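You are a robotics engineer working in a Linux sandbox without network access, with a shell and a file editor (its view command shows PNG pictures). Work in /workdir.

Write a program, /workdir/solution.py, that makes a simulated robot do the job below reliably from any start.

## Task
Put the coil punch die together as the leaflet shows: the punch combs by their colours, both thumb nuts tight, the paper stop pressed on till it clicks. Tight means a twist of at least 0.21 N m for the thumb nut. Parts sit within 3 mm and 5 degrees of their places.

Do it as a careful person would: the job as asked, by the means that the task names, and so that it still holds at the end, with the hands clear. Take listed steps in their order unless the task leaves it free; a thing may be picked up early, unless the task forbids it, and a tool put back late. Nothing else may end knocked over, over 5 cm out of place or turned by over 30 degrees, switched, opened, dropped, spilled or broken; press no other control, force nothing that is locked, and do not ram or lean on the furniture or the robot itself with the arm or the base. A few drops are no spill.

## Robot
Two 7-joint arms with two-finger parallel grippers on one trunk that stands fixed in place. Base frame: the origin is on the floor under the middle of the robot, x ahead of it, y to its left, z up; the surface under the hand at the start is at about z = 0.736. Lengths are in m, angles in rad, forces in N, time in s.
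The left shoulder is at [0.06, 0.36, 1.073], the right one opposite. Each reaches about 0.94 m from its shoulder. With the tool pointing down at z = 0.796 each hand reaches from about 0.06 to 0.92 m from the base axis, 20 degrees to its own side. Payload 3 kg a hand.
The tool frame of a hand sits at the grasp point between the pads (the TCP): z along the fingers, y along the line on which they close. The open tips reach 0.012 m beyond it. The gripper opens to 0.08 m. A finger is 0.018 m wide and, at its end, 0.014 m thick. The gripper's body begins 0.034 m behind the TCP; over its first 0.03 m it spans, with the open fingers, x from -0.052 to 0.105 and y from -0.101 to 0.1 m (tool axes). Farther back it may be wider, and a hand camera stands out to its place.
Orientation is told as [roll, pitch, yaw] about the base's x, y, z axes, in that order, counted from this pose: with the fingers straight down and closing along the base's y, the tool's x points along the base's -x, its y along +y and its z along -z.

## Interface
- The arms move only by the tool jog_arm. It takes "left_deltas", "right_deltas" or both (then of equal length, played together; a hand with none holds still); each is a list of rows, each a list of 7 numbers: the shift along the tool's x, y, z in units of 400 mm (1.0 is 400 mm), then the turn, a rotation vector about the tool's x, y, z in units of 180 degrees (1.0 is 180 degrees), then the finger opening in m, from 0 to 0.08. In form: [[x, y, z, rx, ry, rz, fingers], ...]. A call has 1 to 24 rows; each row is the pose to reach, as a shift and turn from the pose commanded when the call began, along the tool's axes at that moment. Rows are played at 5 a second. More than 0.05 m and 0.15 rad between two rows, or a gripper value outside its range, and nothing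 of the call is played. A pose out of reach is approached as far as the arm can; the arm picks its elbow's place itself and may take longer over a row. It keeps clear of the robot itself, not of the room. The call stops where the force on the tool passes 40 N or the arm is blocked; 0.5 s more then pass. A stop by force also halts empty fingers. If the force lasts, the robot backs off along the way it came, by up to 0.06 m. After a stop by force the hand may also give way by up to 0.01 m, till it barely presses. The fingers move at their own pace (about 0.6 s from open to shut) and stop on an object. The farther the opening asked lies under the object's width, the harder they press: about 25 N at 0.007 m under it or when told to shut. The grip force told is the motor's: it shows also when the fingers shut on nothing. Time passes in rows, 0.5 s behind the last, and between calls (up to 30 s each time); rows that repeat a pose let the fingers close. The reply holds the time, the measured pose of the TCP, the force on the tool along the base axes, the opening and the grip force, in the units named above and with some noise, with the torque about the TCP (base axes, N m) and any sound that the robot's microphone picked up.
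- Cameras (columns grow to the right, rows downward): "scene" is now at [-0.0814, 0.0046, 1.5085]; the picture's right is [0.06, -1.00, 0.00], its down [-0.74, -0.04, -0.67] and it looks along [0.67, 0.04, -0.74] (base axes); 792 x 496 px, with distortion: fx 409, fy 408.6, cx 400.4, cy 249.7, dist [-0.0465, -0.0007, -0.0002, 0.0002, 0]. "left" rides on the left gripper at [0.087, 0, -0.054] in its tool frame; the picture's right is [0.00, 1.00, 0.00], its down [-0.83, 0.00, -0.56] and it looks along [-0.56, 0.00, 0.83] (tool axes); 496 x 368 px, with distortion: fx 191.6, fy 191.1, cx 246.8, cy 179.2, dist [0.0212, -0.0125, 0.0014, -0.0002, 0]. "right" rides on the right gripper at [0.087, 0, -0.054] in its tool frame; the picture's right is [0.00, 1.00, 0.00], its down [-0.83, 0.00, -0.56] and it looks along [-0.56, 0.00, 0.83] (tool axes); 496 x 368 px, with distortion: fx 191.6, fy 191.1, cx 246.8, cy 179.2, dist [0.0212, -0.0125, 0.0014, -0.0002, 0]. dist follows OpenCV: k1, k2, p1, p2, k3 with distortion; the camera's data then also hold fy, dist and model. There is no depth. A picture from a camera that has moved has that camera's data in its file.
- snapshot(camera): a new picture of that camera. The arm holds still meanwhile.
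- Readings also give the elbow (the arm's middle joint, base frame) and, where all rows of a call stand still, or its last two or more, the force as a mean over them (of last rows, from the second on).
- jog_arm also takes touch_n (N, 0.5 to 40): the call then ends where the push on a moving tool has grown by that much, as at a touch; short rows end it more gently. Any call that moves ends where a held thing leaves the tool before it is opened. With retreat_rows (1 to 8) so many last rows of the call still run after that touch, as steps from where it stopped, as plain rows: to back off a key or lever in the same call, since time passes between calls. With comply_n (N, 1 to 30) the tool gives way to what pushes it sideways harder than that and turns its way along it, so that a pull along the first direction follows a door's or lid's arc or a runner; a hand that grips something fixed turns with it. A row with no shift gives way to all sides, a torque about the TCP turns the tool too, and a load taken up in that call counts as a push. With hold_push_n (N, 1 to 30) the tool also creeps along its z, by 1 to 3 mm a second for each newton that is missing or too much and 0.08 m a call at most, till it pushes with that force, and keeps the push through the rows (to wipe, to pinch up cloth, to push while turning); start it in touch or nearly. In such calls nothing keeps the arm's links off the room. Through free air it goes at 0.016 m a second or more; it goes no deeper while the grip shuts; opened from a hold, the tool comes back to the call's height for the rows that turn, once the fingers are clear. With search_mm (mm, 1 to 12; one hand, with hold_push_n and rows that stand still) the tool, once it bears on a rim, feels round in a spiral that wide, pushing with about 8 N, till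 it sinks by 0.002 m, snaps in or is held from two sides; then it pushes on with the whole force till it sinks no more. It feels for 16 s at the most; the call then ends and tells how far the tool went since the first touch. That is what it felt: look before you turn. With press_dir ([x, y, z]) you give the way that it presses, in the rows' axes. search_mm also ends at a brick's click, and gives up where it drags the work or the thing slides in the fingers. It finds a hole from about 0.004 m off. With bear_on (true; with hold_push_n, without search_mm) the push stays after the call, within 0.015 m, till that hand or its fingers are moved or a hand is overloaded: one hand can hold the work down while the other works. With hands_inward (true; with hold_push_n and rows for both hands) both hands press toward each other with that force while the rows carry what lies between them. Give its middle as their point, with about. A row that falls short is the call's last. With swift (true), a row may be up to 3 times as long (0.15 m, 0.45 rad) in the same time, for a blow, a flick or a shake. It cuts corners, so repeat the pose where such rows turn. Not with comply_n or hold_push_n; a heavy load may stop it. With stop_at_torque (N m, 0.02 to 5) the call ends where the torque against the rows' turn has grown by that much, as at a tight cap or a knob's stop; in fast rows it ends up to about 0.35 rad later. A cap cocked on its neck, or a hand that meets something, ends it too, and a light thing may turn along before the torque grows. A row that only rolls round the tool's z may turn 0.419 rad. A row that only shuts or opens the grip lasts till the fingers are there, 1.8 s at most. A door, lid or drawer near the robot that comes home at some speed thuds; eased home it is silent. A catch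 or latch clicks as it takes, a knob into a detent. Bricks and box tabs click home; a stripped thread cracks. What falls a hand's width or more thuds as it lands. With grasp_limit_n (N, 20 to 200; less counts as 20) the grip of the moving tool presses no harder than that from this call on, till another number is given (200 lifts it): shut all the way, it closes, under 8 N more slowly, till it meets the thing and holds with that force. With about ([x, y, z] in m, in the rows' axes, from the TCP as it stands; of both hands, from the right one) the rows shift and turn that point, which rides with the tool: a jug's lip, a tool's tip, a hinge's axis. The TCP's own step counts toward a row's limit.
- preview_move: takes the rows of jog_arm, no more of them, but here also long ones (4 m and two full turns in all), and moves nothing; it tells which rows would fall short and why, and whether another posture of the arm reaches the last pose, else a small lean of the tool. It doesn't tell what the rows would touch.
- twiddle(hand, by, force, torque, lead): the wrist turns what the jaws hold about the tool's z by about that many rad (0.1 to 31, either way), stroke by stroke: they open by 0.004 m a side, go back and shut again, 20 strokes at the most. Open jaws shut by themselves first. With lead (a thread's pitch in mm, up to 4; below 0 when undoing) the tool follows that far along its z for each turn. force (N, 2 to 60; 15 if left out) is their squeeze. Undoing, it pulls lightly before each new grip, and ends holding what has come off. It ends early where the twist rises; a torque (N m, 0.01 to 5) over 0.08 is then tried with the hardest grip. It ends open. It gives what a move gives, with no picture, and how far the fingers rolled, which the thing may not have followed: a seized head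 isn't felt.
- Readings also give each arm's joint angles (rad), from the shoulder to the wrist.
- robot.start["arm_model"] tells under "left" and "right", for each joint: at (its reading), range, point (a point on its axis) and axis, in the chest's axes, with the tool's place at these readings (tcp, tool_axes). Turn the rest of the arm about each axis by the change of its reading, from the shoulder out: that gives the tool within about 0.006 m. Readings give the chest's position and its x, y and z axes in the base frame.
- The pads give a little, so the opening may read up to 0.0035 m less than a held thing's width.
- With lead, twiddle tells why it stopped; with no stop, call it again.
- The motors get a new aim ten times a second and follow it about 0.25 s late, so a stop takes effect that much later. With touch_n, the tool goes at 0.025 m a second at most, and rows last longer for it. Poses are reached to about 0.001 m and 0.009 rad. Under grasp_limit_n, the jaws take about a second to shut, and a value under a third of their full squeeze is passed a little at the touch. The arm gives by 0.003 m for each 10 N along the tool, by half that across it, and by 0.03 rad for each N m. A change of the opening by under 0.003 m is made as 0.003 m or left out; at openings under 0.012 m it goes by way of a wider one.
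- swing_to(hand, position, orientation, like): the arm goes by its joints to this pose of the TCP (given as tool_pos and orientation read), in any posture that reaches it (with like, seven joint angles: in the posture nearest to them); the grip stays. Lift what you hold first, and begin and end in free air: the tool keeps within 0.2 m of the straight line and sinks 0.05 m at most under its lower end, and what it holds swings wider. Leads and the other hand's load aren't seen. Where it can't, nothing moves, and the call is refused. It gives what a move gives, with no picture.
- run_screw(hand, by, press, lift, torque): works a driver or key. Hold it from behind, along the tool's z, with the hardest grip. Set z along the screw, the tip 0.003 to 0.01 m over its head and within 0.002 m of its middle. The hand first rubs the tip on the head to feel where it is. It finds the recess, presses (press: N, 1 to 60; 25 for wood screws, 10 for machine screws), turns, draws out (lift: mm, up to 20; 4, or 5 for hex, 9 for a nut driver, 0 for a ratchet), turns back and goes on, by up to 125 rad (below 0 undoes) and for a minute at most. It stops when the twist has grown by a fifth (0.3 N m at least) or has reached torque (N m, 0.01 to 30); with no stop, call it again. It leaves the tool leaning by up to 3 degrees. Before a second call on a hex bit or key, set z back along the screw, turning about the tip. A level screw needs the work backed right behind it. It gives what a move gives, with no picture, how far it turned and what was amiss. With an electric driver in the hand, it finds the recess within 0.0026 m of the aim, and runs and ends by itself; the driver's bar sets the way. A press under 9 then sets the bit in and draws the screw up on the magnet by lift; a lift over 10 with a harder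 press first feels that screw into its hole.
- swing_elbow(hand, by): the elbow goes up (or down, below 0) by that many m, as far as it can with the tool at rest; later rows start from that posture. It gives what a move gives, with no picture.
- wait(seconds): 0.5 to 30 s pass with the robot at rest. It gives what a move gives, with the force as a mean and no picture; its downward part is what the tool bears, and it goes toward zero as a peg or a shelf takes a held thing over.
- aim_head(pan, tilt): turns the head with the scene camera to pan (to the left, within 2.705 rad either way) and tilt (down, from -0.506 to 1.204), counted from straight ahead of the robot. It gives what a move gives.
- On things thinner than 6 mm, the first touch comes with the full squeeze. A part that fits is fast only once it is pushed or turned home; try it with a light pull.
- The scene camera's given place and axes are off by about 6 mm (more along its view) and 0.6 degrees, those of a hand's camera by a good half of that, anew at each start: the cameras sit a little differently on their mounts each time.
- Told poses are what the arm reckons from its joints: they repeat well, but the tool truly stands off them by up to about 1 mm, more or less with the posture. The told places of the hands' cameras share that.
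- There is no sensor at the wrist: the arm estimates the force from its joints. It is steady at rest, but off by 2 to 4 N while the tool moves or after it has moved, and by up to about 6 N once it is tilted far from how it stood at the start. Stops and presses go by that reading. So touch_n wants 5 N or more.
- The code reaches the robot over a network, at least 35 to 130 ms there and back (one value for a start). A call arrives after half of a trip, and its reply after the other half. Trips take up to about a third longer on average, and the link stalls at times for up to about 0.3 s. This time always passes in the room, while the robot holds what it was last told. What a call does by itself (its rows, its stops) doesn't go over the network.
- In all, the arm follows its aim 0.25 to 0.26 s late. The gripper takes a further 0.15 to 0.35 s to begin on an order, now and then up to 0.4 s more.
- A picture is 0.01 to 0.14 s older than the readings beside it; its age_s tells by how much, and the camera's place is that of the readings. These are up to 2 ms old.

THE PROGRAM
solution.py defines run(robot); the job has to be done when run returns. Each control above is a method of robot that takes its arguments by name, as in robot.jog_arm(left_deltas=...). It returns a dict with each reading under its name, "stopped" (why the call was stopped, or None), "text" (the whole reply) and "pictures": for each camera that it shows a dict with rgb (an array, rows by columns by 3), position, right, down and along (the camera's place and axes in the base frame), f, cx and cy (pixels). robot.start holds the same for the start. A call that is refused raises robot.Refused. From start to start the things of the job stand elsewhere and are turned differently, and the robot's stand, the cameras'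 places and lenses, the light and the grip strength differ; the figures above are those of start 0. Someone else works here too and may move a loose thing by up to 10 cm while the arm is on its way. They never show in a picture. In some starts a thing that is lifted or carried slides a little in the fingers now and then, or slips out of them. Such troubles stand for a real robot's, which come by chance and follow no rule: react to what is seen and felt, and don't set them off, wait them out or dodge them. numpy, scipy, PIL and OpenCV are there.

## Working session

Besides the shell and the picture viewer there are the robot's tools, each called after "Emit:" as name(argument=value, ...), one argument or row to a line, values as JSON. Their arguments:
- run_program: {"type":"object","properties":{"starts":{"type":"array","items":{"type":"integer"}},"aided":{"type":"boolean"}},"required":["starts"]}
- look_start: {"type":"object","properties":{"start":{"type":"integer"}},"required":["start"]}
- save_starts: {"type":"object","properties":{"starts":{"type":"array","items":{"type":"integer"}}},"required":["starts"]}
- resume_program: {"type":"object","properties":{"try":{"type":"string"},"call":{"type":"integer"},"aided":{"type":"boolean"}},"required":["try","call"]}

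Start 0 reads:
time_s: 0.0
left_tool_pos: [0.6429, 0.1838, 1.0734]
left_orientation: [0.0, 0.0, 0.0]
left_ft_force: [0.0, 0.0, 0.0]
left_torque: [0.0, 0.0, 0.0]
left_width: 0.08
left_gripper_force: 0.1
left_joint angles: [0.204, 0.183, 0.096, 1.827, -0.019, 1.133, 0.307]
left_elbow: [0.1941, 0.3241, 1.3691]
right_tool_pos: [0.4686, -0.2491, 1.0412]
right_orientation: [0.0, 0.0, 0.0]
right_ft_force: [0.0, 0.0, 0.0]
right_torque: [0.0, 0.0, 0.0]
right_width: 0.08
right_gripper_force: 0.1
right_joint angles: [0.154, -0.342, 0.108, 2.513, 0.044, 0.967, 0.23]
right_elbow: [0.031, -0.3561, 1.398]
chest position: [0.0001, -0.0001, 1.073]
chest axes: [[1.0, 0.0, 0.0], [0.0, 1.0, 0.0], [0.0, 0.0, 1.0]]
head pan, tilt: [0.056, 0.838]
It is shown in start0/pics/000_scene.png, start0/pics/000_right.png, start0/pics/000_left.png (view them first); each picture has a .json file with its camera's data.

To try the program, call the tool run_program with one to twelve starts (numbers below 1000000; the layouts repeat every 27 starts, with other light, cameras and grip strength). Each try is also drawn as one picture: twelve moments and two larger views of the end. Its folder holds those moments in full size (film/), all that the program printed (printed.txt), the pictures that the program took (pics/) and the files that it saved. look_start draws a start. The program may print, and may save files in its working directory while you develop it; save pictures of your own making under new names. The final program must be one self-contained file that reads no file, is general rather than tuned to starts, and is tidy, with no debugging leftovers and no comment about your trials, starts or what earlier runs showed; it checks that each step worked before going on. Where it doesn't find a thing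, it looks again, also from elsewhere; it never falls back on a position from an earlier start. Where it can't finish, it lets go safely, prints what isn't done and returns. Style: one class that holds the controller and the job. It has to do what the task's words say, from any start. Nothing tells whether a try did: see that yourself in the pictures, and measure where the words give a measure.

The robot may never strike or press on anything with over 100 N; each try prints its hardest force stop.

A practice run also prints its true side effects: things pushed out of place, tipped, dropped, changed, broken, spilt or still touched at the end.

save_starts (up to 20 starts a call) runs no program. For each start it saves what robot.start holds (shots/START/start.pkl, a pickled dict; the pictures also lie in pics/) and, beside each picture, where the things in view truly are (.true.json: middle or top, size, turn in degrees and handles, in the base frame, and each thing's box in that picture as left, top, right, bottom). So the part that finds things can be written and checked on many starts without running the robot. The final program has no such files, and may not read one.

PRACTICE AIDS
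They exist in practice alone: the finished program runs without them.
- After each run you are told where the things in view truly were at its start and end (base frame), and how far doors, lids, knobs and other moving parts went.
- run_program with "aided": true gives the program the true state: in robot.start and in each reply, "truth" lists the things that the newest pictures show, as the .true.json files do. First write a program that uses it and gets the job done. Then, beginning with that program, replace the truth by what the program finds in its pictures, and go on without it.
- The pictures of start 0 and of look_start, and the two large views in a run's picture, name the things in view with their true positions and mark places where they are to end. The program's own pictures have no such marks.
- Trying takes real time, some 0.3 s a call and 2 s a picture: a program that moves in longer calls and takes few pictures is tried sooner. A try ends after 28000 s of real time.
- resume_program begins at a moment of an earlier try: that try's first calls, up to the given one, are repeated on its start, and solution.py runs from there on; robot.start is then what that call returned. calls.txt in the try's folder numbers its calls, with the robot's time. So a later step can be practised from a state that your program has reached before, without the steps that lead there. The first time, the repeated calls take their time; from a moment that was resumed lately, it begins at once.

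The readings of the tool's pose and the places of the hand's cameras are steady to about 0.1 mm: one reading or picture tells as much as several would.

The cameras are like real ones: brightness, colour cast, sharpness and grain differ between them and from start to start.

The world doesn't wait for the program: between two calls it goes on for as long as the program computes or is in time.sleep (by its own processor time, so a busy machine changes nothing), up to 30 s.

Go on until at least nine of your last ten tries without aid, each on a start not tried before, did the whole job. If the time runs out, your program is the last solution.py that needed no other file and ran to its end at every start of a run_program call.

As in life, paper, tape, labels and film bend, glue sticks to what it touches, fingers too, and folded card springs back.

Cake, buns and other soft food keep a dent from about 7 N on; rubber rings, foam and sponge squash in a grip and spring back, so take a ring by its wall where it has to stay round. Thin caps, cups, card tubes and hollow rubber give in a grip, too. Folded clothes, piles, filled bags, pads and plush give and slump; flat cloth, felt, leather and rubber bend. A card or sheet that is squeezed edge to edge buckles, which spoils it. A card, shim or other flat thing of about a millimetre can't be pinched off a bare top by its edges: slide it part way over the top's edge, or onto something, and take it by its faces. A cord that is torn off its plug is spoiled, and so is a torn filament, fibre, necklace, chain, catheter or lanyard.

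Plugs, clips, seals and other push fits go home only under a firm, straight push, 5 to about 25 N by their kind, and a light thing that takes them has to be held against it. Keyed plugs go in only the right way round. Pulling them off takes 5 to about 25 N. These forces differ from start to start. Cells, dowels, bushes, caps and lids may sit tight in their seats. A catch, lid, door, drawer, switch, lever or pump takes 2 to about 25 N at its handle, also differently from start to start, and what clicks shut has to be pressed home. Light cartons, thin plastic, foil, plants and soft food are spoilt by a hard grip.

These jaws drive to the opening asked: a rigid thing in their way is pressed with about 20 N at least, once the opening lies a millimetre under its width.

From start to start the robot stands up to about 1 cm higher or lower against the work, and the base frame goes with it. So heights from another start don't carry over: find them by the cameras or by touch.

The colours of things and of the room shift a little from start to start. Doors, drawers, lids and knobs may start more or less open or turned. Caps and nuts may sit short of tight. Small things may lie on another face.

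```bash
cd /workdir; ls -laR . | head -50; cat start0/pics/*.json; nproc; free -g; python3 -c "import cv2, scipy, numpy; print(cv2.__version__, scipy.__version__, numpy.__version__)"
```

```text
.:
total 16
drwxr-xr-x  4 agent agent 4096 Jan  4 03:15 .
drwxr-xr-x 22 root  root  4096 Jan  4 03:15 ..
drwxr-xr-x  2 agent agent 4096 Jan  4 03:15 pics
drwxr-xr-x  3 agent agent 4096 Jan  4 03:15 start0

./pics:
total 8
drwxr-xr-x 2 agent agent 4096 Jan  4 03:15 .
drwxr-xr-x 4 agent agent 4096 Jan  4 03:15 ..

./start0:
total 12
drwxr-xr-x 3 agent agent 4096 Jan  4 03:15 .
drwxr-xr-x 4 agent agent 4096 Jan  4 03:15 ..
drwxr-xr-x 2 agent agent 4096 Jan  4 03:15 pics

./start0/pics:
total 1208
drwxr-xr-x 2 agent agent   4096 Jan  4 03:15 .
drwxr-xr-x 3 agent agent   4096 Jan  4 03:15 ..
-rw-r--r-- 1 agent agent    274 Jan  1  1970 000_left.json
-rw-r--r-- 1 agent agent 296183 Jan  1  1970 000_left.png
-rw-r--r-- 1 agent agent    271 Jan  1  1970 000_right.json
-rw-r--r-- 1 agent agent 282160 Jan  1  1970 000_right.png
-rw-r--r-- 1 agent agent    278 Jan  1  1970 000_scene.json
-rw-r--r-- 1 agent agent 631149 Jan  1  1970 000_scene.png
{"position": [0.5568, 0.1838, 1.1262], "right": [0.0016, 1.0, 0.001], "down": [0.8274, -0.0019, 0.5616], "along": [0.5616, -0.0001, -0.8274], "f": 191.6, "cx": 246.8, "cy": 179.2, "fy": 191.1, "dist": [0.0212, -0.0125, 0.0014, -0.0002, 0], "model": "radial", "age_s": 0.134}{"position": [0.381, -0.2475, 1.0954], "right": [0.001, 1.0, 0.0002], "down": [0.827, -0.001, 0.5622], "along": [0.5622, -0.0003, -0.827], "f": 191.6, "cx": 246.8, "cy": 179.2, "fy": 191.1, "dist": [0.0212, -0.0125, 0.0014, -0.0002, 0], "model": "radial", "age_s": 0.126}{"position": [-0.0814, 0.0046, 1.5085], "right": [0.0554, -0.9985, 0.0], "down": [-0.7415, -0.0411, -0.6696], "along":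 [0.6686, 0.0371, -0.7427], "f": 409.0, "cx": 400.4, "cy": 249.7, "fy": 408.6, "dist": [-0.0465, -0.0007, -0.0002, 0.0002, 0], "model": "radial", "age_s": 0.14}2
               total        used        free      shared  buff/cache   available
Mem:               3           0           3           0           0           3
Swap:              0           0           0
4.12.0 1.16.1 2.3.5
```

View /workdir/start0/pics/000_scene.png

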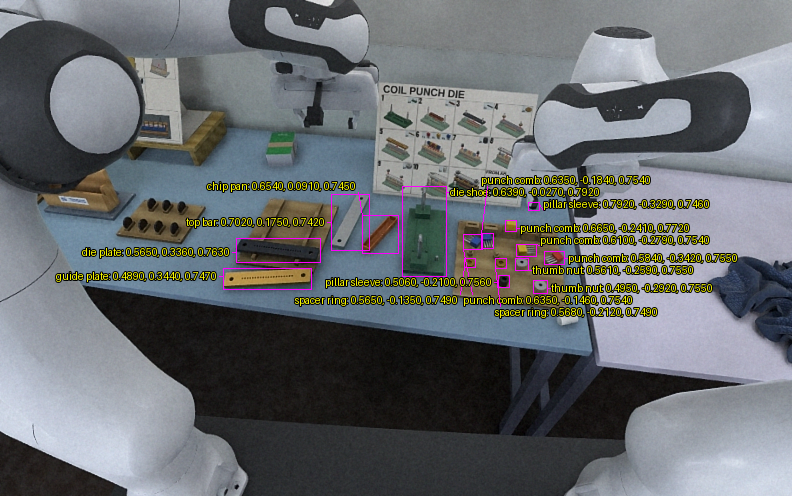

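View /workdir/start0/pics/000_right.png

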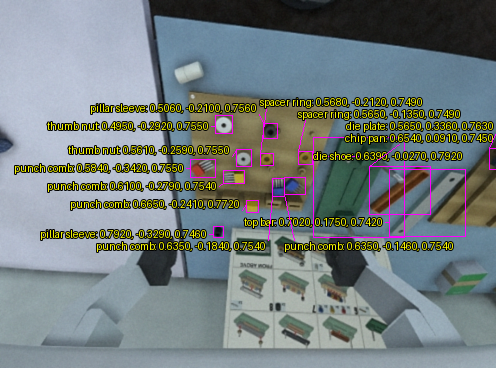

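View /workdir/start0/pics/000_left.png

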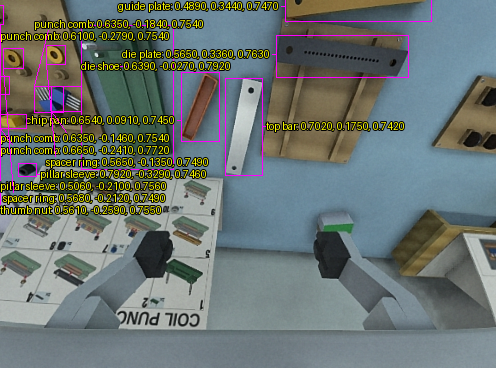

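Emit:
save_starts(
  starts=[0,1,2,3,4,5,6,7,8,9,10,11,12,13,14,15,16,17,18,19],
)

```text
shots/0: start.pkl, pics/000_scene.true.json, pics/000_right.true.json, pics/000_left.true.json
shots/1: start.pkl, pics/000_scene.true.json, pics/000_right.true.json, pics/000_left.true.json
shots/2: start.pkl, pics/000_scene.true.json, pics/000_right.true.json, pics/000_left.true.json
shots/3: start.pkl, pics/000_scene.true.json, pics/000_right.true.json, pics/000_left.true.json
shots/4: start.pkl, pics/000_scene.true.json, pics/000_right.true.json, pics/000_left.true.json
shots/5: start.pkl, pics/000_scene.true.json, pics/000_right.true.json, pics/000_left.true.json
shots/6: start.pkl, pics/000_scene.true.json, pics/000_right.true.json, pics/000_left.true.json
shots/7: start.pkl, pics/000_scene.true.json, pics/000_right.true.json, pics/000_left.true.json
shots/8: start.pkl, pics/000_scene.true.json, pics/000_right.true.json, pics/000_left.true.json
shots/9: start.pkl, pics/000_scene.true.json, pics/000_right.true.json, pics/000_left.true.json
shots/10: start.pkl, pics/000_scene.true.json, pics/000_right.true.json, pics/000_left.true.json
shots/11: start.pkl, pics/000_scene.true.json, pics/000_right.true.json, pics/000_left.true.json
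shots/12: start.pkl, pics/000_scene.true.json, pics/000_right.true.json, pics/000_left.true.json
shots/13: start.pkl, pics/000_scene.true.json, pics/000_right.true.json, pics/000_left.true.json
shots/14: start.pkl, pics/000_scene.true.json, pics/000_right.true.json, pics/000_left.true.json
shots/15: start.pkl, pics/000_scene.true.json, pics/000_right.true.json, pics/000_left.true.json
shots/16: start.pkl, pics/000_scene.true.json, pics/000_right.true.json, pics/000_left.true.json
shots/17: start.pkl, pics/000_scene.true.json, pics/000_right.true.json, pics/000_left.true.json
shots/18: start.pkl, pics/000_scene.true.json, pics/000_right.true.json, pics/000_left.true.json
shots/19: start.pkl, pics/000_scene.true.json, pics/000_right.true.json, pics/000_left.true.json
```

Emit:
save_starts(
  starts=[20,21,22,23,24,25,26],
)

```text
shots/20: start.pkl, pics/000_scene.true.json, pics/000_right.true.json, pics/000_left.true.json
shots/21: start.pkl, pics/000_scene.true.json, pics/000_right.true.json, pics/000_left.true.json
shots/22: start.pkl, pics/000_scene.true.json, pics/000_right.true.json, pics/000_left.true.json
shots/23: start.pkl, pics/000_scene.true.json, pics/000_right.true.json, pics/000_left.true.json
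shots/24: start.pkl, pics/000_scene.true.json, pics/000_right.true.json, pics/000_left.true.json
shots/25: start.pkl, pics/000_scene.true.json, pics/000_right.true.json, pics/000_left.true.json
shots/26: start.pkl, pics/000_scene.true.json, pics/000_right.true.json, pics/000_left.true.json
```

```bash
cd /workdir; ls -R shots/0; cat shots/0/pics/000_scene.true.json; python3 -c "
import pickle
s=pickle.load(open('shots/0/start.pkl','rb'))
for k,v in s.items():
    if k=='pictures':
        for c,p in v.items(): print(c,{a:(b if a!='rgb' else b.shape) for a,b in p.items()})
    else: print(k,repr(v))
"
```

```text
shots/0:
pics
start.pkl

shots/0/pics:
000_left.json
000_left.png
000_left.true.json
000_right.json
000_right.png
000_right.true.json
000_scene.json
000_scene.png
000_scene.true.json
{"time_s": 0.0, "things": [{"name": "die shoe", "centre": [0.639, -0.027, 0.792], "size": [0.22, 0.1, 0.113], "yaw": -2.0, "tilt": 0, "foot_top_z": [0.736, 0.849], "box": [402, 186, 446, 276]}, {"name": "chip pan", "centre": [0.654, 0.091, 0.745], "size": [0.132, 0.026, 0.018], "yaw": -29.0, "tilt": 0, "foot_top_z": [0.736, 0.754], "box": [362, 215, 398, 253]}, {"name": "die plate", "centre": [0.565, 0.336, 0.763], "size": [0.204, 0.036, 0.01], "yaw": -96.0, "tilt": 0, "foot_top_z": [0.758, 0.768], "box": [236, 238, 320, 262]}, {"name": "guide plate", "centre": [0.489, 0.344, 0.747], "size": [0.204, 0.036, 0.012], "yaw": -84.0, "tilt": 8, "foot_top_z": [0.736, 0.758], "box": [223, 268, 311, 289]}, {"name": "top bar", "centre": [0.702, 0.175, 0.742], "size": [0.204, 0.036, 0.012], "yaw": 168.0, "tilt": 0, "foot_top_z": [0.736, 0.748], "box": [331, 194, 369, 250]}, {"name": "punch comb", "centre": [0.635, -0.146, 0.754], "size": [0.024, 0.016, 0.041], "yaw": -36.0, "tilt": 90, "foot_top_z":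 [0.746, 0.762], "box": [463, 234, 482, 249]}, {"name": "punch comb", "centre": [0.665, -0.241, 0.772], "size": [0.024, 0.016, 0.043], "yaw": -96.0, "tilt": 0, "foot_top_z": [0.751, 0.794], "box": [505, 220, 516, 231]}, {"name": "punch comb", "centre": [0.584, -0.342, 0.755], "size": [0.024, 0.016, 0.045], "yaw": 29.0, "tilt": 93, "foot_top_z": [0.746, 0.764], "box": [544, 251, 564, 264]}, {"name": "punch comb", "centre": [0.61, -0.279, 0.754], "size": [0.024, 0.016, 0.043], "yaw": -175.0, "tilt": 90, "foot_top_z": [0.746, 0.762], "box": [516, 244, 536, 256]}, {"name": "punch comb", "centre": [0.635, -0.184, 0.754], "size": [0.024, 0.016, 0.041], "yaw": 97.0, "tilt": 90, "foot_top_z": [0.746, 0.762], "box": [481, 233, 493, 248]}, {"name": "spacer ring", "centre": [0.565, -0.135, 0.749], "size": [0.026, 0.026, 0.006], "yaw": -84.0, "tilt": 0, "foot_top_z": [0.746, 0.752], "box": [464, 258, 475, 267]}, {"name": "pillar sleeve", "centre": [0.506, -0.21, 0.756], "size": [0.022, 0.022, 0.021], "yaw": 66.0, "tilt": 0, "foot_top_z": [0.746, 0.767], "box": [498, 275, 509, 287]}, {"name": "spacer ring", "centre": [0.568, -0.212, 0.749], "size": [0.026, 0.026, 0.006], "yaw": -96.0, "tilt": 0, "foot_top_z": [0.746, 0.752], "box": [495, 258, 506, 268]}, {"name": "pillar sleeve", "centre": [0.792, -0.329, 0.746], "size": [0.022, 0.022, 0.021], "yaw": 1.0, "tilt": 0, "foot_top_z": [0.736, 0.757], "box": [528, 202, 539, 210]}, {"name": "thumb nut", "centre": [0.561, -0.259, 0.755], "size": [0.03, 0.03, 0.018], "yaw": -78.0, "tilt": 0, "foot_top_z": [0.746, 0.764], "box": [515, 258, 528, 270]}, {"name": "thumb nut", "centre": [0.495, -0.292, 0.755], "size": [0.03, 0.03, 0.018], "yaw": -155.0, "tilt": 0, "foot_top_z": [0.746, 0.764], "box": [533, 280, 547, 293]}]}stopped None
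text 'time_s: 0.0\nleft_tool_pos: [0.6429, 0.1838, 1.0734]\nleft_orientation: [0.0, 0.0, 0.0]\nleft_ft_force: [0.0, 0.0, 0.0]\nleft_torque: [0.0, 0.0, 0.0]\nleft_width: 0.08\nleft_gripper_force: 0.1\nleft_joint angles: [0.204, 0.183, 0.096, 1.827, -0.019, 1.133, 0.307]\nleft_elbow: [0.1941, 0.3241, 1.3691]\nright_tool_pos: [0.4686, -0.2491, 1.0412]\nright_orientation: [0.0, 0.0, 0.0]\nright_ft_force: [0.0, 0.0, 0.0]\nright_torque: [0.0, 0.0, 0.0]\nright_width: 0.08\nright_gripper_force: 0.1\nright_joint angles: [0.154, -0.342, 0.108, 2.513, 0.044, 0.967, 0.23]\nright_elbow: [0.031, -0.3561, 1.398]\nchest position: [0.0001, -0.0001, 1.073]\nchest axes: [[1.0, 0.0, 0.0], [0.0, 1.0, 0.0], [0.0, 0.0, 1.0]]\nhead pan, tilt: [0.056, 0.838]'
time_s 0.0
left_tool_pos [0.6429, 0.1838, 1.0734]
left_orientation [0.0, 0.0, 0.0]
left_ft_force [0.0, 0.0, 0.0]
left_torque [0.0, 0.0, 0.0]
left_width 0.08
left_gripper_force 0.1
left_joint angles [0.204, 0.183, 0.096, 1.827, -0.019, 1.133, 0.307]
left_elbow [0.1941, 0.3241, 1.3691]
right_tool_pos [0.4686, -0.2491, 1.0412]
right_orientation [0.0, 0.0, 0.0]
right_ft_force [0.0, 0.0, 0.0]
right_torque [0.0, 0.0, 0.0]
right_width 0.08
right_gripper_force 0.1
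right_joint angles [0.154, -0.342, 0.108, 2.513, 0.044, 0.967, 0.23]
right_elbow [0.031, -0.3561, 1.398]
chest position [0.0001, -0.0001, 1.073]
chest axes [[1.0, 0.0, 0.0], [0.0, 1.0, 0.0], [0.0, 0.0, 1.0]]
head pan, tilt [0.056, 0.838]
scene {'position': array([-0.0814,  0.0046,  1.5085]), 'right': array([ 0.0554, -0.9985,  0.    ]), 'down': array([-0.7415, -0.0411, -0.6696]), 'along': array([ 0.6686,  0.0371, -0.7427]), 'f': 409.0, 'cx': 400.4, 'cy': 249.7, 'fy': 408.6, 'dist': array([-0.0465, -0.0007, -0.0002,  0.0002,  0.    ]), 'model': 'radial', 'age_s': 0.14, 'rgb': (496, 792, 3)}
right {'position': array([ 0.381 , -0.2475,  1.0954]), 'right': array([1.e-03, 1.e+00, 2.e-04]), 'down': array([ 0.827 , -0.001 ,  0.5622]), 'along': array([ 5.622e-01, -3.000e-04, -8.270e-01]), 'f': 191.6, 'cx': 246.8, 'cy': 179.2, 'fy': 191.1, 'dist': array([ 0.0212, -0.0125,  0.0014, -0.0002,  0.    ]), 'model': 'radial', 'age_s': 0.126, 'rgb': (368, 496, 3)}
left {'position': array([0.5568, 0.1838, 1.1262]), 'right': array([0.0016, 1.    , 0.001 ]), 'down': array([ 0.8274, -0.0019,  0.5616]), 'along': array([ 5.616e-01, -1.000e-04, -8.274e-01]), 'f': 191.6, 'cx': 246.8, 'cy': 179.2, 'fy': 191.1, 'dist': array([ 0.0212, -0.0125,  0.0014, -0.0002,  0.    ]), 'model': 'radial', 'age_s': 0.134, 'rgb': (368, 496, 3)}
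arm_model {'left': {'at': [0.20403, 0.18291, 0.09617, 1.82753, -0.0199, 1.13237, 0.30648], 'range': [[-2.86234, 2.86234], [-1.72788, 1.72788], [-2.86234, 2.86234], [0.10472, 3.03687], [-2.86234, 2.86234], [-0.57596, 3.12414], [-3.64774, 2.07694]], 'point': [[0.06, 0.36, 0.0], [0.06, 0.36, 0.0], [0.1163, 0.3484, 0.3107], [0.1937, 0.3242, 0.2958], [0.559, 0.2102, 0.2074], [0.559, 0.2102, 0.2074], [0.6429, 0.1837, 0.1003]], 'axis': [[0.0, 0.0, -1.0], [0.2026, 0.9793, 0.0], [-0.178, 0.0368, -0.9833], [0.2941, 0.9556, -0.0175], [-0.863, 0.2734, 0.4248], [0.3022, 0.9532, 0.0005], [0.0, -0.0006, 1.0]], 'slides': [False, False, False, False, False, False, False], 'tcp': [0.6429, 0.1837, 0.0003], 'tool_axes': [[-1.0, 0.0005, 0.0], [0.0005, 1.0, 0.0006], [0.0, 0.0006, -1.0]]}, 'right': {'at': [0.15307, -0.34121, 0.10856, 2.51415, 0.04381, 0.96674, 0.23038], 'range': [[-2.86234, 2.86234], [-1.72788, 1.72788], [-2.86234, 2.86234], [0.10472, 3.03687], [-2.86234, 2.86234], [-0.57596, 3.12414], [-3.64774, 2.07694]], 'point': [[0.06, -0.36, 0.0], [0.06, -0.36, 0.0], [-0.0445, -0.3761, 0.2978], [0.0305, -0.3555, 0.3252], [0.383, -0.2691, 0.1752], [0.383, -0.2691, 0.1752], [0.4688, -0.249, 0.0682]], 'axis': [[0.0, 0.0, 1.0], [-0.1525, 0.9883, 0.0], [-0.3308, -0.051, 0.9423], [-0.2524, 0.9669, -0.0362], [0.8016, 0.188, -0.5675], [-0.2285, 0.9735, -0.0002], [0.0006, -0.0001, -1.0]], 'slides': [False, False, False, False, False, False, False], 'tcp': [0.4688, -0.249, -0.0318], 'tool_axes': [[-1.0, -0.0001, -0.0006], [-0.0001, 1.0, -0.0001], [0.0006, -0.0001, -1.0]]}}
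```

```bash
cd /workdir; mkdir -p tmp; python3 -c "
import cv2
im=cv2.imread('shots/0/pics/000_scene.png')
c=im[70:320,200:600]
cv2.imwrite('tmp/a.png',cv2.resize(c,None,fx=4,fy=4,interpolation=cv2.INTER_CUBIC))
import numpy as np
ims=[cv2.imread(f'shots/{i}/pics/000_scene.png') for i in range(1,7)]
cv2.imwrite('tmp/b.png',np.vstack([np.hstack(ims[i:i+2]) for i in (0,2,4)]))
"
```

```text
(no output)
```

View /workdir/tmp/a.png

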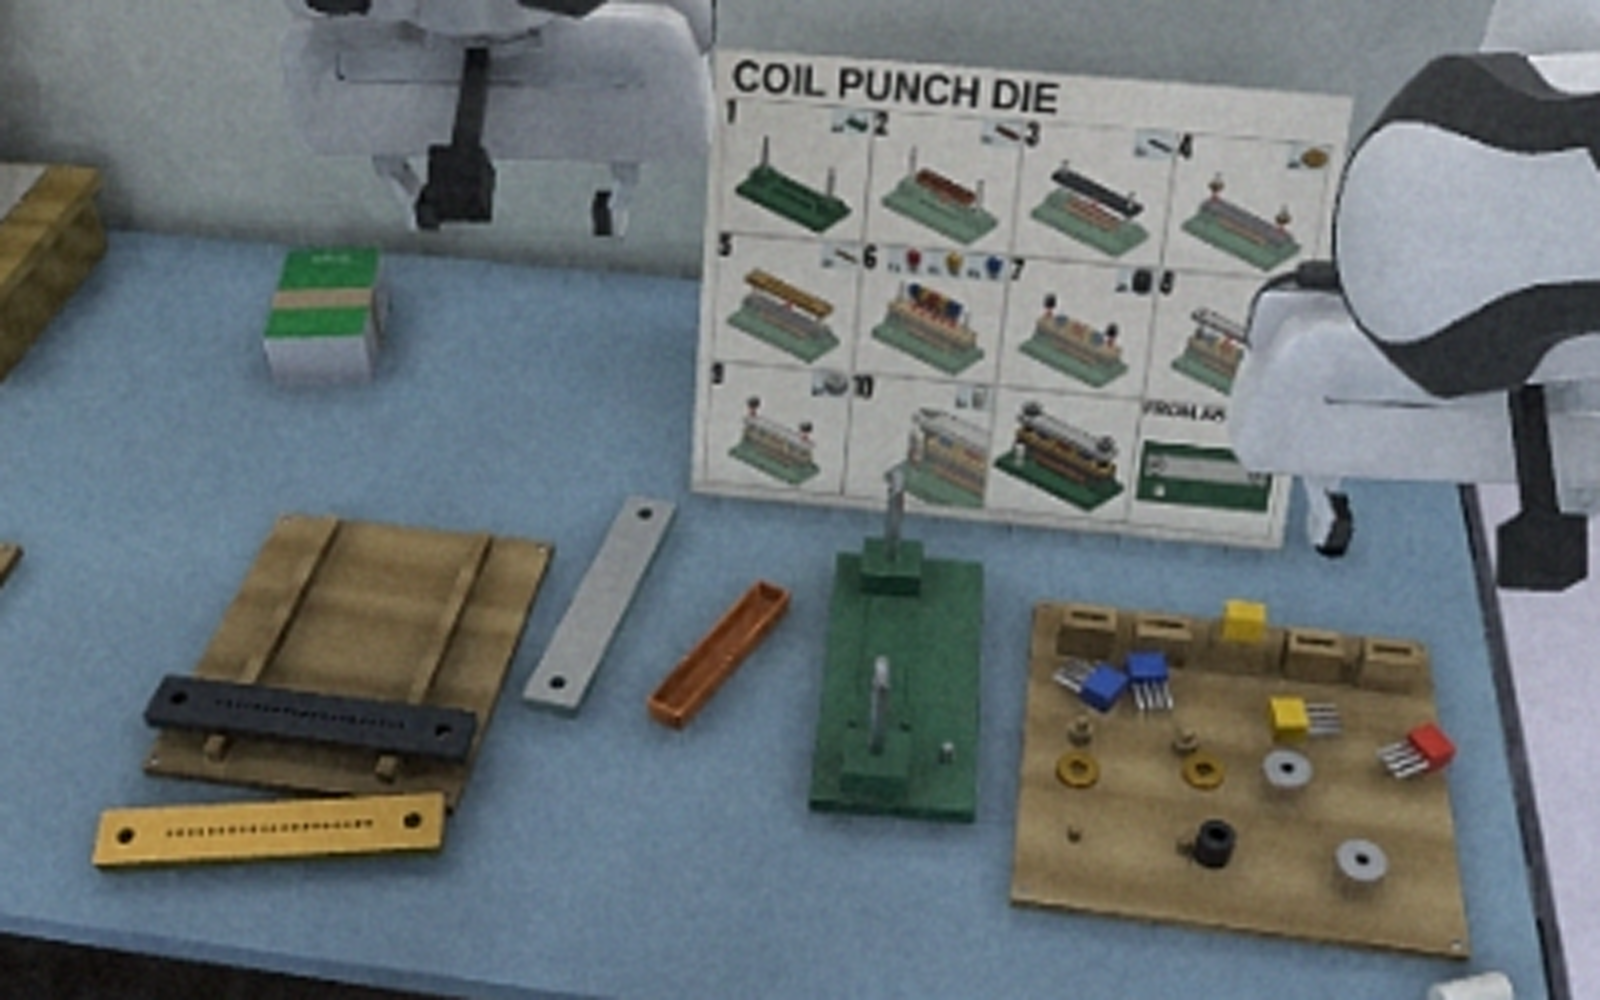

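View /workdir/tmp/b.png

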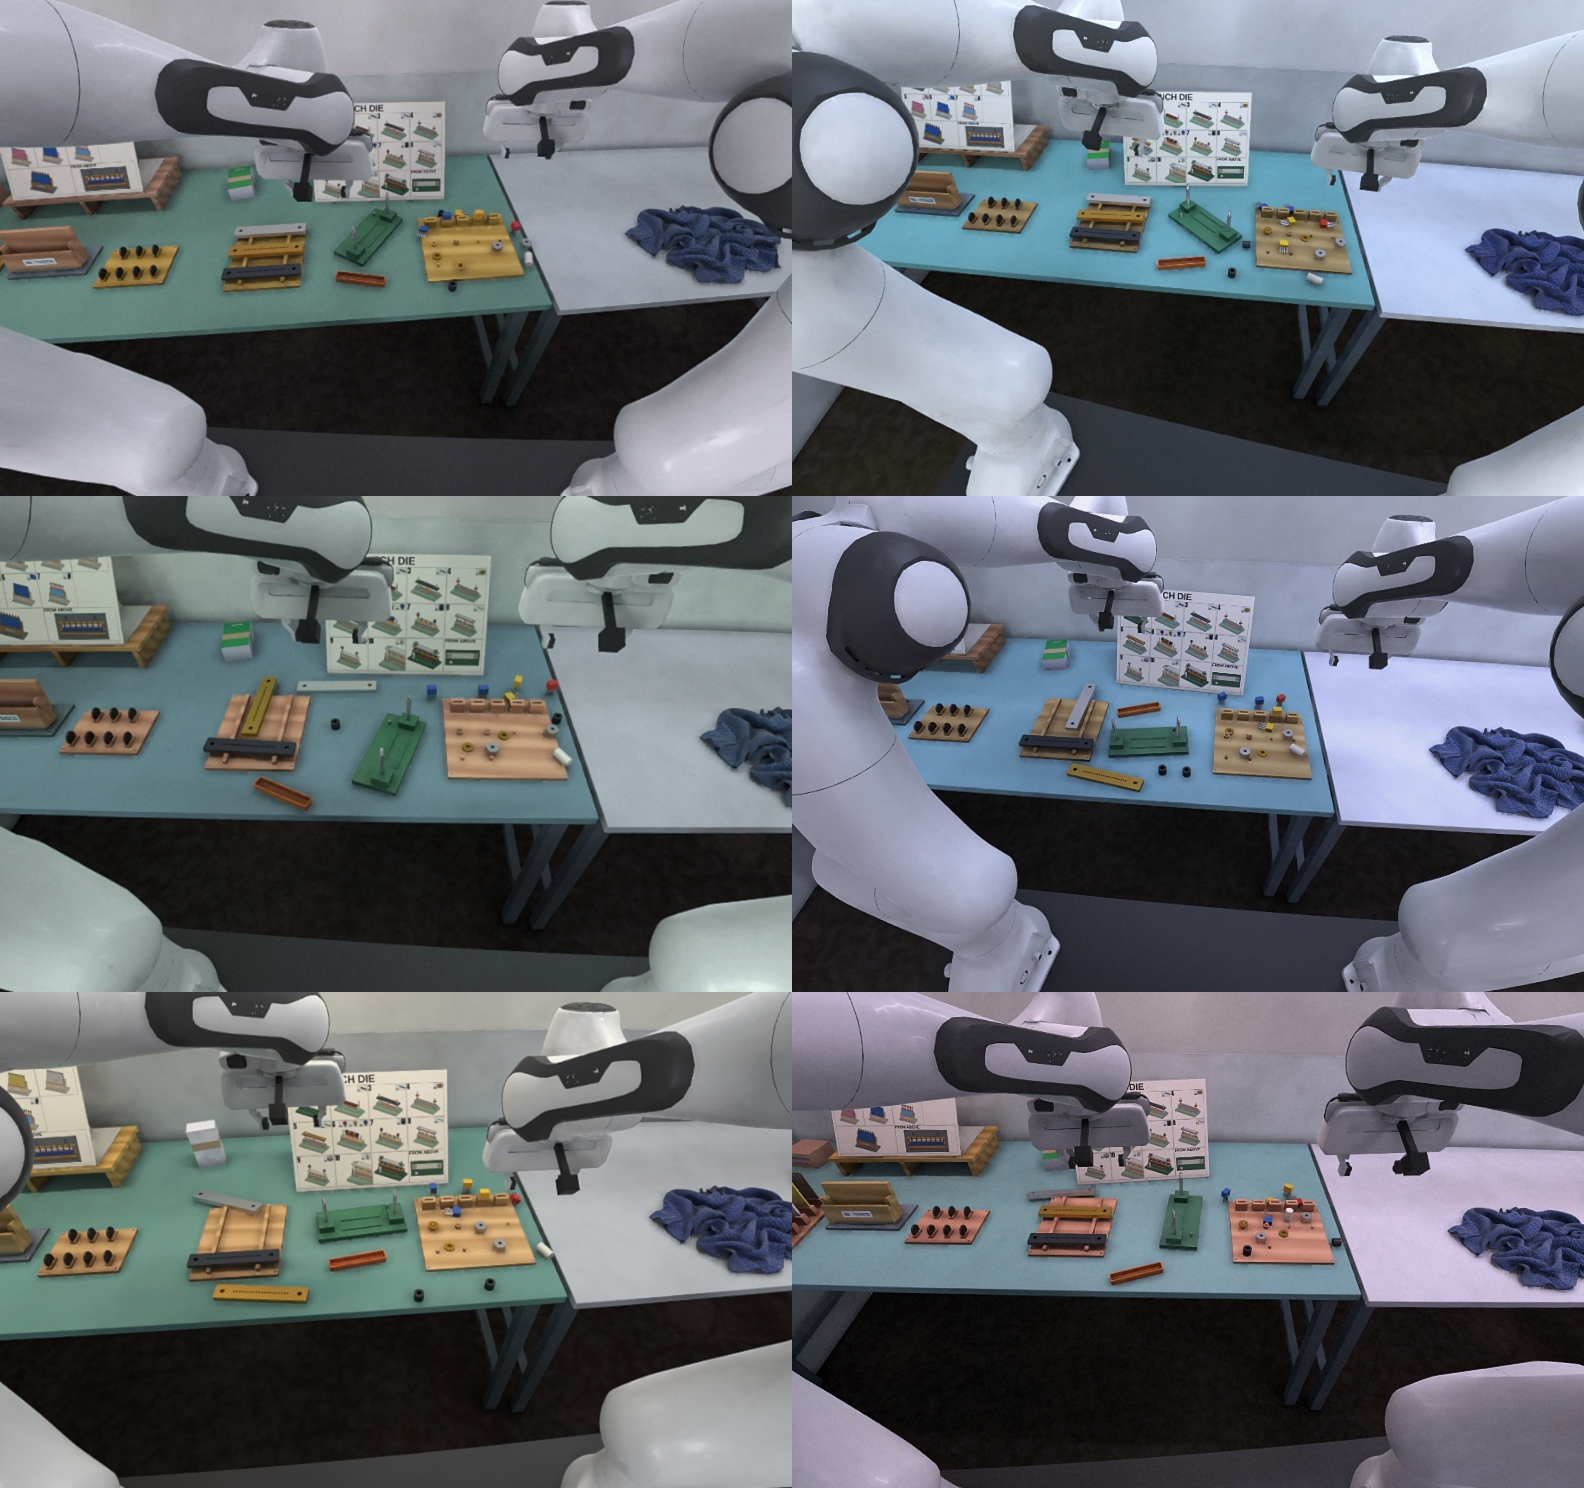

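```bash
cd /workdir; cat > tmp/tab.py <<'E'
import json,collections
D=collections.defaultdict(list)
for i in range(27):
    seen={}
    for c in ('scene','left','right'):
        t=json.load(open(f'shots/{i}/pics/000_{c}.true.json'))
        for th in t['things']:
            seen[(th['name'],tuple(th['centre']))]=th
    for th in seen.values(): D[th['name']].append((i,th))
keys=set()
for n,l in D.items():
    print('==',n,len(l))
    for i,th in l:
        keys|=set(th)
        if n in('die shoe','chip pan','die plate','guide plate','top bar','paper stop'):
            print(i,*th['centre'],'y',th['yaw'],'t',th['tilt'],*th['foot_top_z'], th['size'] if i==0 else '')
print(keys)
E
python3 tmp/tab.py
```

```text
== die shoe 27
0 0.639 -0.027 0.792 y -2.0 t 0 0.736 0.849 [0.22, 0.1, 0.113]
1 0.724 0.126 0.787 y 152.0 t 0 0.73 0.843 
2 0.74 0.168 0.794 y -124.0 t 0 0.737 0.85 
3 0.581 0.055 0.794 y 164.0 t 0 0.737 0.85 
4 0.6 0.181 0.794 y 99.0 t 0 0.738 0.851 
5 0.725 0.005 0.797 y 95.0 t 0 0.74 0.853 
6 0.779 -0.048 0.805 y -9.0 t 0 0.749 0.862 
7 0.607 0.066 0.805 y -172.0 t 0 0.748 0.861 
8 0.71 0.085 0.791 y 129.0 t 0 0.734 0.847 
9 0.688 0.107 0.788 y -93.0 t 0 0.731 0.844 
10 0.649 0.106 0.798 y 117.0 t 0 0.742 0.855 
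11 0.658 0.111 0.787 y -86.0 t 0 0.731 0.844 
12 0.631 0.236 0.804 y -159.0 t 0 0.747 0.86 
13 0.654 0.089 0.795 y 18.0 t 0 0.739 0.852 
14 0.64 0.142 0.804 y -102.0 t 0 0.747 0.86 
15 0.678 0.155 0.787 y 6.0 t 0 0.731 0.844 
16 0.633 0.188 0.791 y -59.0 t 0 0.734 0.847 
17 0.671 0.082 0.797 y -151.0 t 0 0.74 0.853 
18 0.761 0.262 0.793 y 100.0 t 0 0.737 0.85 
19 0.541 0.169 0.788 y 78.0 t 0 0.731 0.844 
20 0.693 0.272 0.806 y -2.0 t 0 0.749 0.862 
21 0.672 0.101 0.796 y 16.0 t 0 0.74 0.853 
22 0.735 0.156 0.797 y -86.0 t 0 0.74 0.853 
23 0.599 0.034 0.793 y -88.0 t 0 0.737 0.85 
24 0.665 0.1 0.789 y -94.0 t 0 0.733 0.846 
25 0.775 0.124 0.805 y 88.0 t 0 0.749 0.862 
26 0.644 -0.005 0.799 y -157.0 t 0 0.743 0.856 
== chip pan 27
0 0.654 0.091 0.745 y -29.0 t 0 0.736 0.754 [0.132, 0.026, 0.018]
1 0.555 0.134 0.739 y -97.0 t 0 0.73 0.748 
2 0.576 0.197 0.746 y 109.0 t 0 0.737 0.755 
3 0.45 0.272 0.746 y 68.0 t 0 0.737 0.755 
4 0.728 0.233 0.747 y 110.0 t 0 0.738 0.756 
5 0.595 0.017 0.749 y 99.0 t 0 0.74 0.758 
6 0.588 0.077 0.758 y 104.0 t 0 0.749 0.767 
7 0.793 0.091 0.757 y 79.0 t 0 0.748 0.766 
8 0.519 0.066 0.743 y 79.0 t 0 0.734 0.752 
9 0.849 0.225 0.74 y 85.0 t 0 0.731 0.749 
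10 0.472 0.012 0.751 y -47.0 t 0 0.742 0.76 
11 0.516 0.169 0.74 y 80.0 t 0 0.731 0.749 
12 0.448 0.131 0.756 y -106.0 t 0 0.747 0.765 
13 0.472 0.144 0.748 y -130.0 t 0 0.739 0.757 
14 0.495 0.189 0.756 y -84.0 t 0 0.747 0.765 
15 0.525 0.312 0.74 y 131.0 t 0 0.731 0.749 
16 0.454 0.201 0.743 y 58.0 t 0 0.734 0.752 
17 0.491 -0.028 0.749 y 89.0 t 0 0.74 0.758 
18 0.549 0.168 0.746 y 35.0 t 0 0.737 0.755 
19 0.421 0.304 0.74 y -81.0 t 0 0.731 0.749 
20 0.598 0.06 0.758 y 12.0 t 0 0.749 0.767 
21 0.5 0.302 0.749 y -95.0 t 0 0.74 0.758 
22 0.553 0.117 0.749 y -97.0 t 0 0.74 0.758 
23 0.482 0.008 0.746 y 96.0 t 0 0.737 0.755 
24 0.517 0.176 0.742 y 166.0 t 0 0.733 0.751 
25 0.565 0.12 0.758 y 131.0 t 0 0.749 0.767 
26 0.477 0.164 0.752 y 136.0 t 0 0.743 0.761 
== die plate 27
0 0.565 0.336 0.763 y -96.0 t 0 0.758 0.768 [0.204, 0.036, 0.01]
1 0.556 0.395 0.757 y -83.0 t 0 0.752 0.762 
2 0.618 0.435 0.764 y -83.0 t 0 0.759 0.769 
3 0.558 0.37 0.764 y -90.0 t 0 0.759 0.769 
4 0.557 0.431 0.765 y -89.0 t 0 0.76 0.77 
5 0.61 0.298 0.767 y -90.0 t 0 0.762 0.772 
6 0.706 0.26 0.776 y -95.0 t 0 0.771 0.781 
7 0.625 0.308 0.775 y -93.0 t 0 0.77 0.78 
8 0.611 0.338 0.761 y -95.0 t 0 0.756 0.766 
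9 0.633 0.376 0.758 y -97.0 t 0 0.753 0.763 
10 0.507 0.384 0.769 y -84.0 t 0 0.764 0.774 
11 0.5 0.401 0.758 y -85.0 t 0 0.753 0.763 
12 0.516 0.481 0.774 y -84.0 t 0 0.769 0.779 
13 0.589 0.33 0.766 y -96.0 t 0 0.761 0.771 
14 0.604 0.396 0.774 y -96.0 t 0 0.769 0.779 
15 0.564 0.502 0.758 y -86.0 t 0 0.753 0.763 
16 0.527 0.455 0.761 y -94.0 t 0 0.756 0.766 
17 0.572 0.336 0.767 y -90.0 t 0 0.762 0.772 
18 0.56 0.487 0.764 y -86.0 t 0 0.759 0.769 
19 0.529 0.422 0.758 y -93.0 t 0 0.753 0.763 
20 0.657 0.487 0.776 y -88.0 t 0 0.771 0.781 
21 0.603 0.404 0.767 y -84.0 t 0 0.762 0.772 
22 0.573 0.435 0.767 y -83.0 t 0 0.762 0.772 
23 0.537 0.336 0.764 y -95.0 t 0 0.759 0.769 
24 0.569 0.417 0.76 y -97.0 t 0 0.755 0.765 
25 0.682 0.406 0.776 y -95.0 t 0 0.771 0.781 
26 0.54 0.323 0.77 y -87.0 t 0 0.765 0.775 
== guide plate 27
0 0.489 0.344 0.747 y -84.0 t 8 0.736 0.758 [0.204, 0.036, 0.012]
1 0.635 0.405 0.758 y -83.0 t 0 0.752 0.764 
2 0.696 0.449 0.765 y -81.0 t 0 0.759 0.771 
3 0.706 0.389 0.753 y -179.0 t 0 0.747 0.759 
4 0.467 0.275 0.744 y -100.0 t 0 0.738 0.75 
5 0.52 0.23 0.746 y -97.0 t 0 0.74 0.752 
6 0.817 0.254 0.777 y -96.0 t 0 0.771 0.783 
7 0.703 0.335 0.776 y -94.0 t 0 0.77 0.782 
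8 0.691 0.332 0.762 y -95.0 t 0 0.756 0.768 
9 0.785 0.12 0.737 y -94.0 t 0 0.731 0.743 
10 0.443 0.283 0.748 y 88.0 t 0 0.742 0.754 
11 0.579 0.408 0.759 y -85.0 t 0 0.753 0.765 
12 0.607 0.492 0.775 y -83.0 t 0 0.769 0.781 
13 0.668 0.321 0.767 y -96.0 t 0 0.761 0.773 
14 0.664 0.392 0.775 y -93.0 t 0 0.769 0.781 
15 0.8 0.349 0.737 y 94.0 t 0 0.731 0.743 
16 0.607 0.45 0.762 y -94.0 t 0 0.756 0.768 
17 0.499 0.28 0.746 y -91.0 t 0 0.74 0.752 
18 0.613 0.496 0.765 y -84.0 t 0 0.759 0.771 
19 0.59 0.417 0.759 y -92.0 t 0 0.753 0.765 
20 0.726 0.46 0.777 y -90.0 t 0 0.771 0.783 
21 0.835 0.489 0.746 y -60.0 t 0 0.74 0.752 
22 0.483 0.473 0.746 y 78.0 t 0 0.74 0.752 
23 0.448 0.302 0.743 y -80.0 t 0 0.737 0.749 
24 0.458 0.36 0.739 y -107.0 t 0 0.733 0.745 
25 0.741 0.398 0.777 y -95.0 t 0 0.771 0.783 
26 0.608 0.319 0.771 y -91.0 t 0 0.765 0.777 
== top bar 27
0 0.702 0.175 0.742 y 168.0 t 0 0.736 0.748 [0.204, 0.036, 0.012]
1 0.715 0.414 0.758 y -83.0 t 0 0.752 0.764 
2 0.777 0.454 0.765 y -83.0 t 0 0.759 0.771 
3 0.796 0.212 0.743 y 95.0 t 0 0.737 0.749 
4 0.724 0.409 0.754 y 178.0 t 0 0.748 0.76 
5 0.828 0.356 0.754 y -116.0 t 7 0.74 0.768 
6 0.933 0.314 0.76 y -88.0 t 17 0.749 0.771 
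7 0.785 0.299 0.776 y -93.0 t 0 0.77 0.782 
8 0.842 0.348 0.748 y 27.0 t 5 0.734 0.762 
9 0.751 0.395 0.759 y -93.0 t 0 0.753 0.765 
10 0.736 0.431 0.755 y 38.0 t 4 0.742 0.769 
11 0.652 0.419 0.759 y -81.0 t 0 0.753 0.765 
12 0.731 0.573 0.76 y 84.0 t 9 0.747 0.772 
13 0.748 0.312 0.767 y -96.0 t 0 0.761 0.773 
14 0.763 0.38 0.775 y -96.0 t 0 0.769 0.781 
15 0.678 0.333 0.742 y 72.0 t 3 0.731 0.754 
16 0.772 0.492 0.747 y -146.0 t 4 0.734 0.76 
17 0.732 0.337 0.768 y -90.0 t 0 0.762 0.774 
18 0.723 0.505 0.765 y -85.0 t 0 0.759 0.771 
19 0.67 0.413 0.759 y -92.0 t 0 0.753 0.765 
20 0.806 0.461 0.777 y -90.0 t 0 0.771 0.783 
21 0.743 0.418 0.768 y -86.0 t 0 0.762 0.774 
22 0.792 0.481 0.755 y 16.0 t 5 0.74 0.769 
23 0.727 0.148 0.743 y -105.0 t 0 0.737 0.749 
24 0.794 0.429 0.747 y -167.0 t 5 0.733 0.761 
25 0.82 0.391 0.777 y -95.0 t 0 0.771 0.783 
26 0.726 0.412 0.759 y 112.0 t 0 0.753 0.765 
== punch comb 135
== spacer ring 54
== pillar sleeve 54
== thumb nut 54
{'centre', 'name', 'tilt', 'size', 'yaw', 'box', 'foot_top_z'}
```

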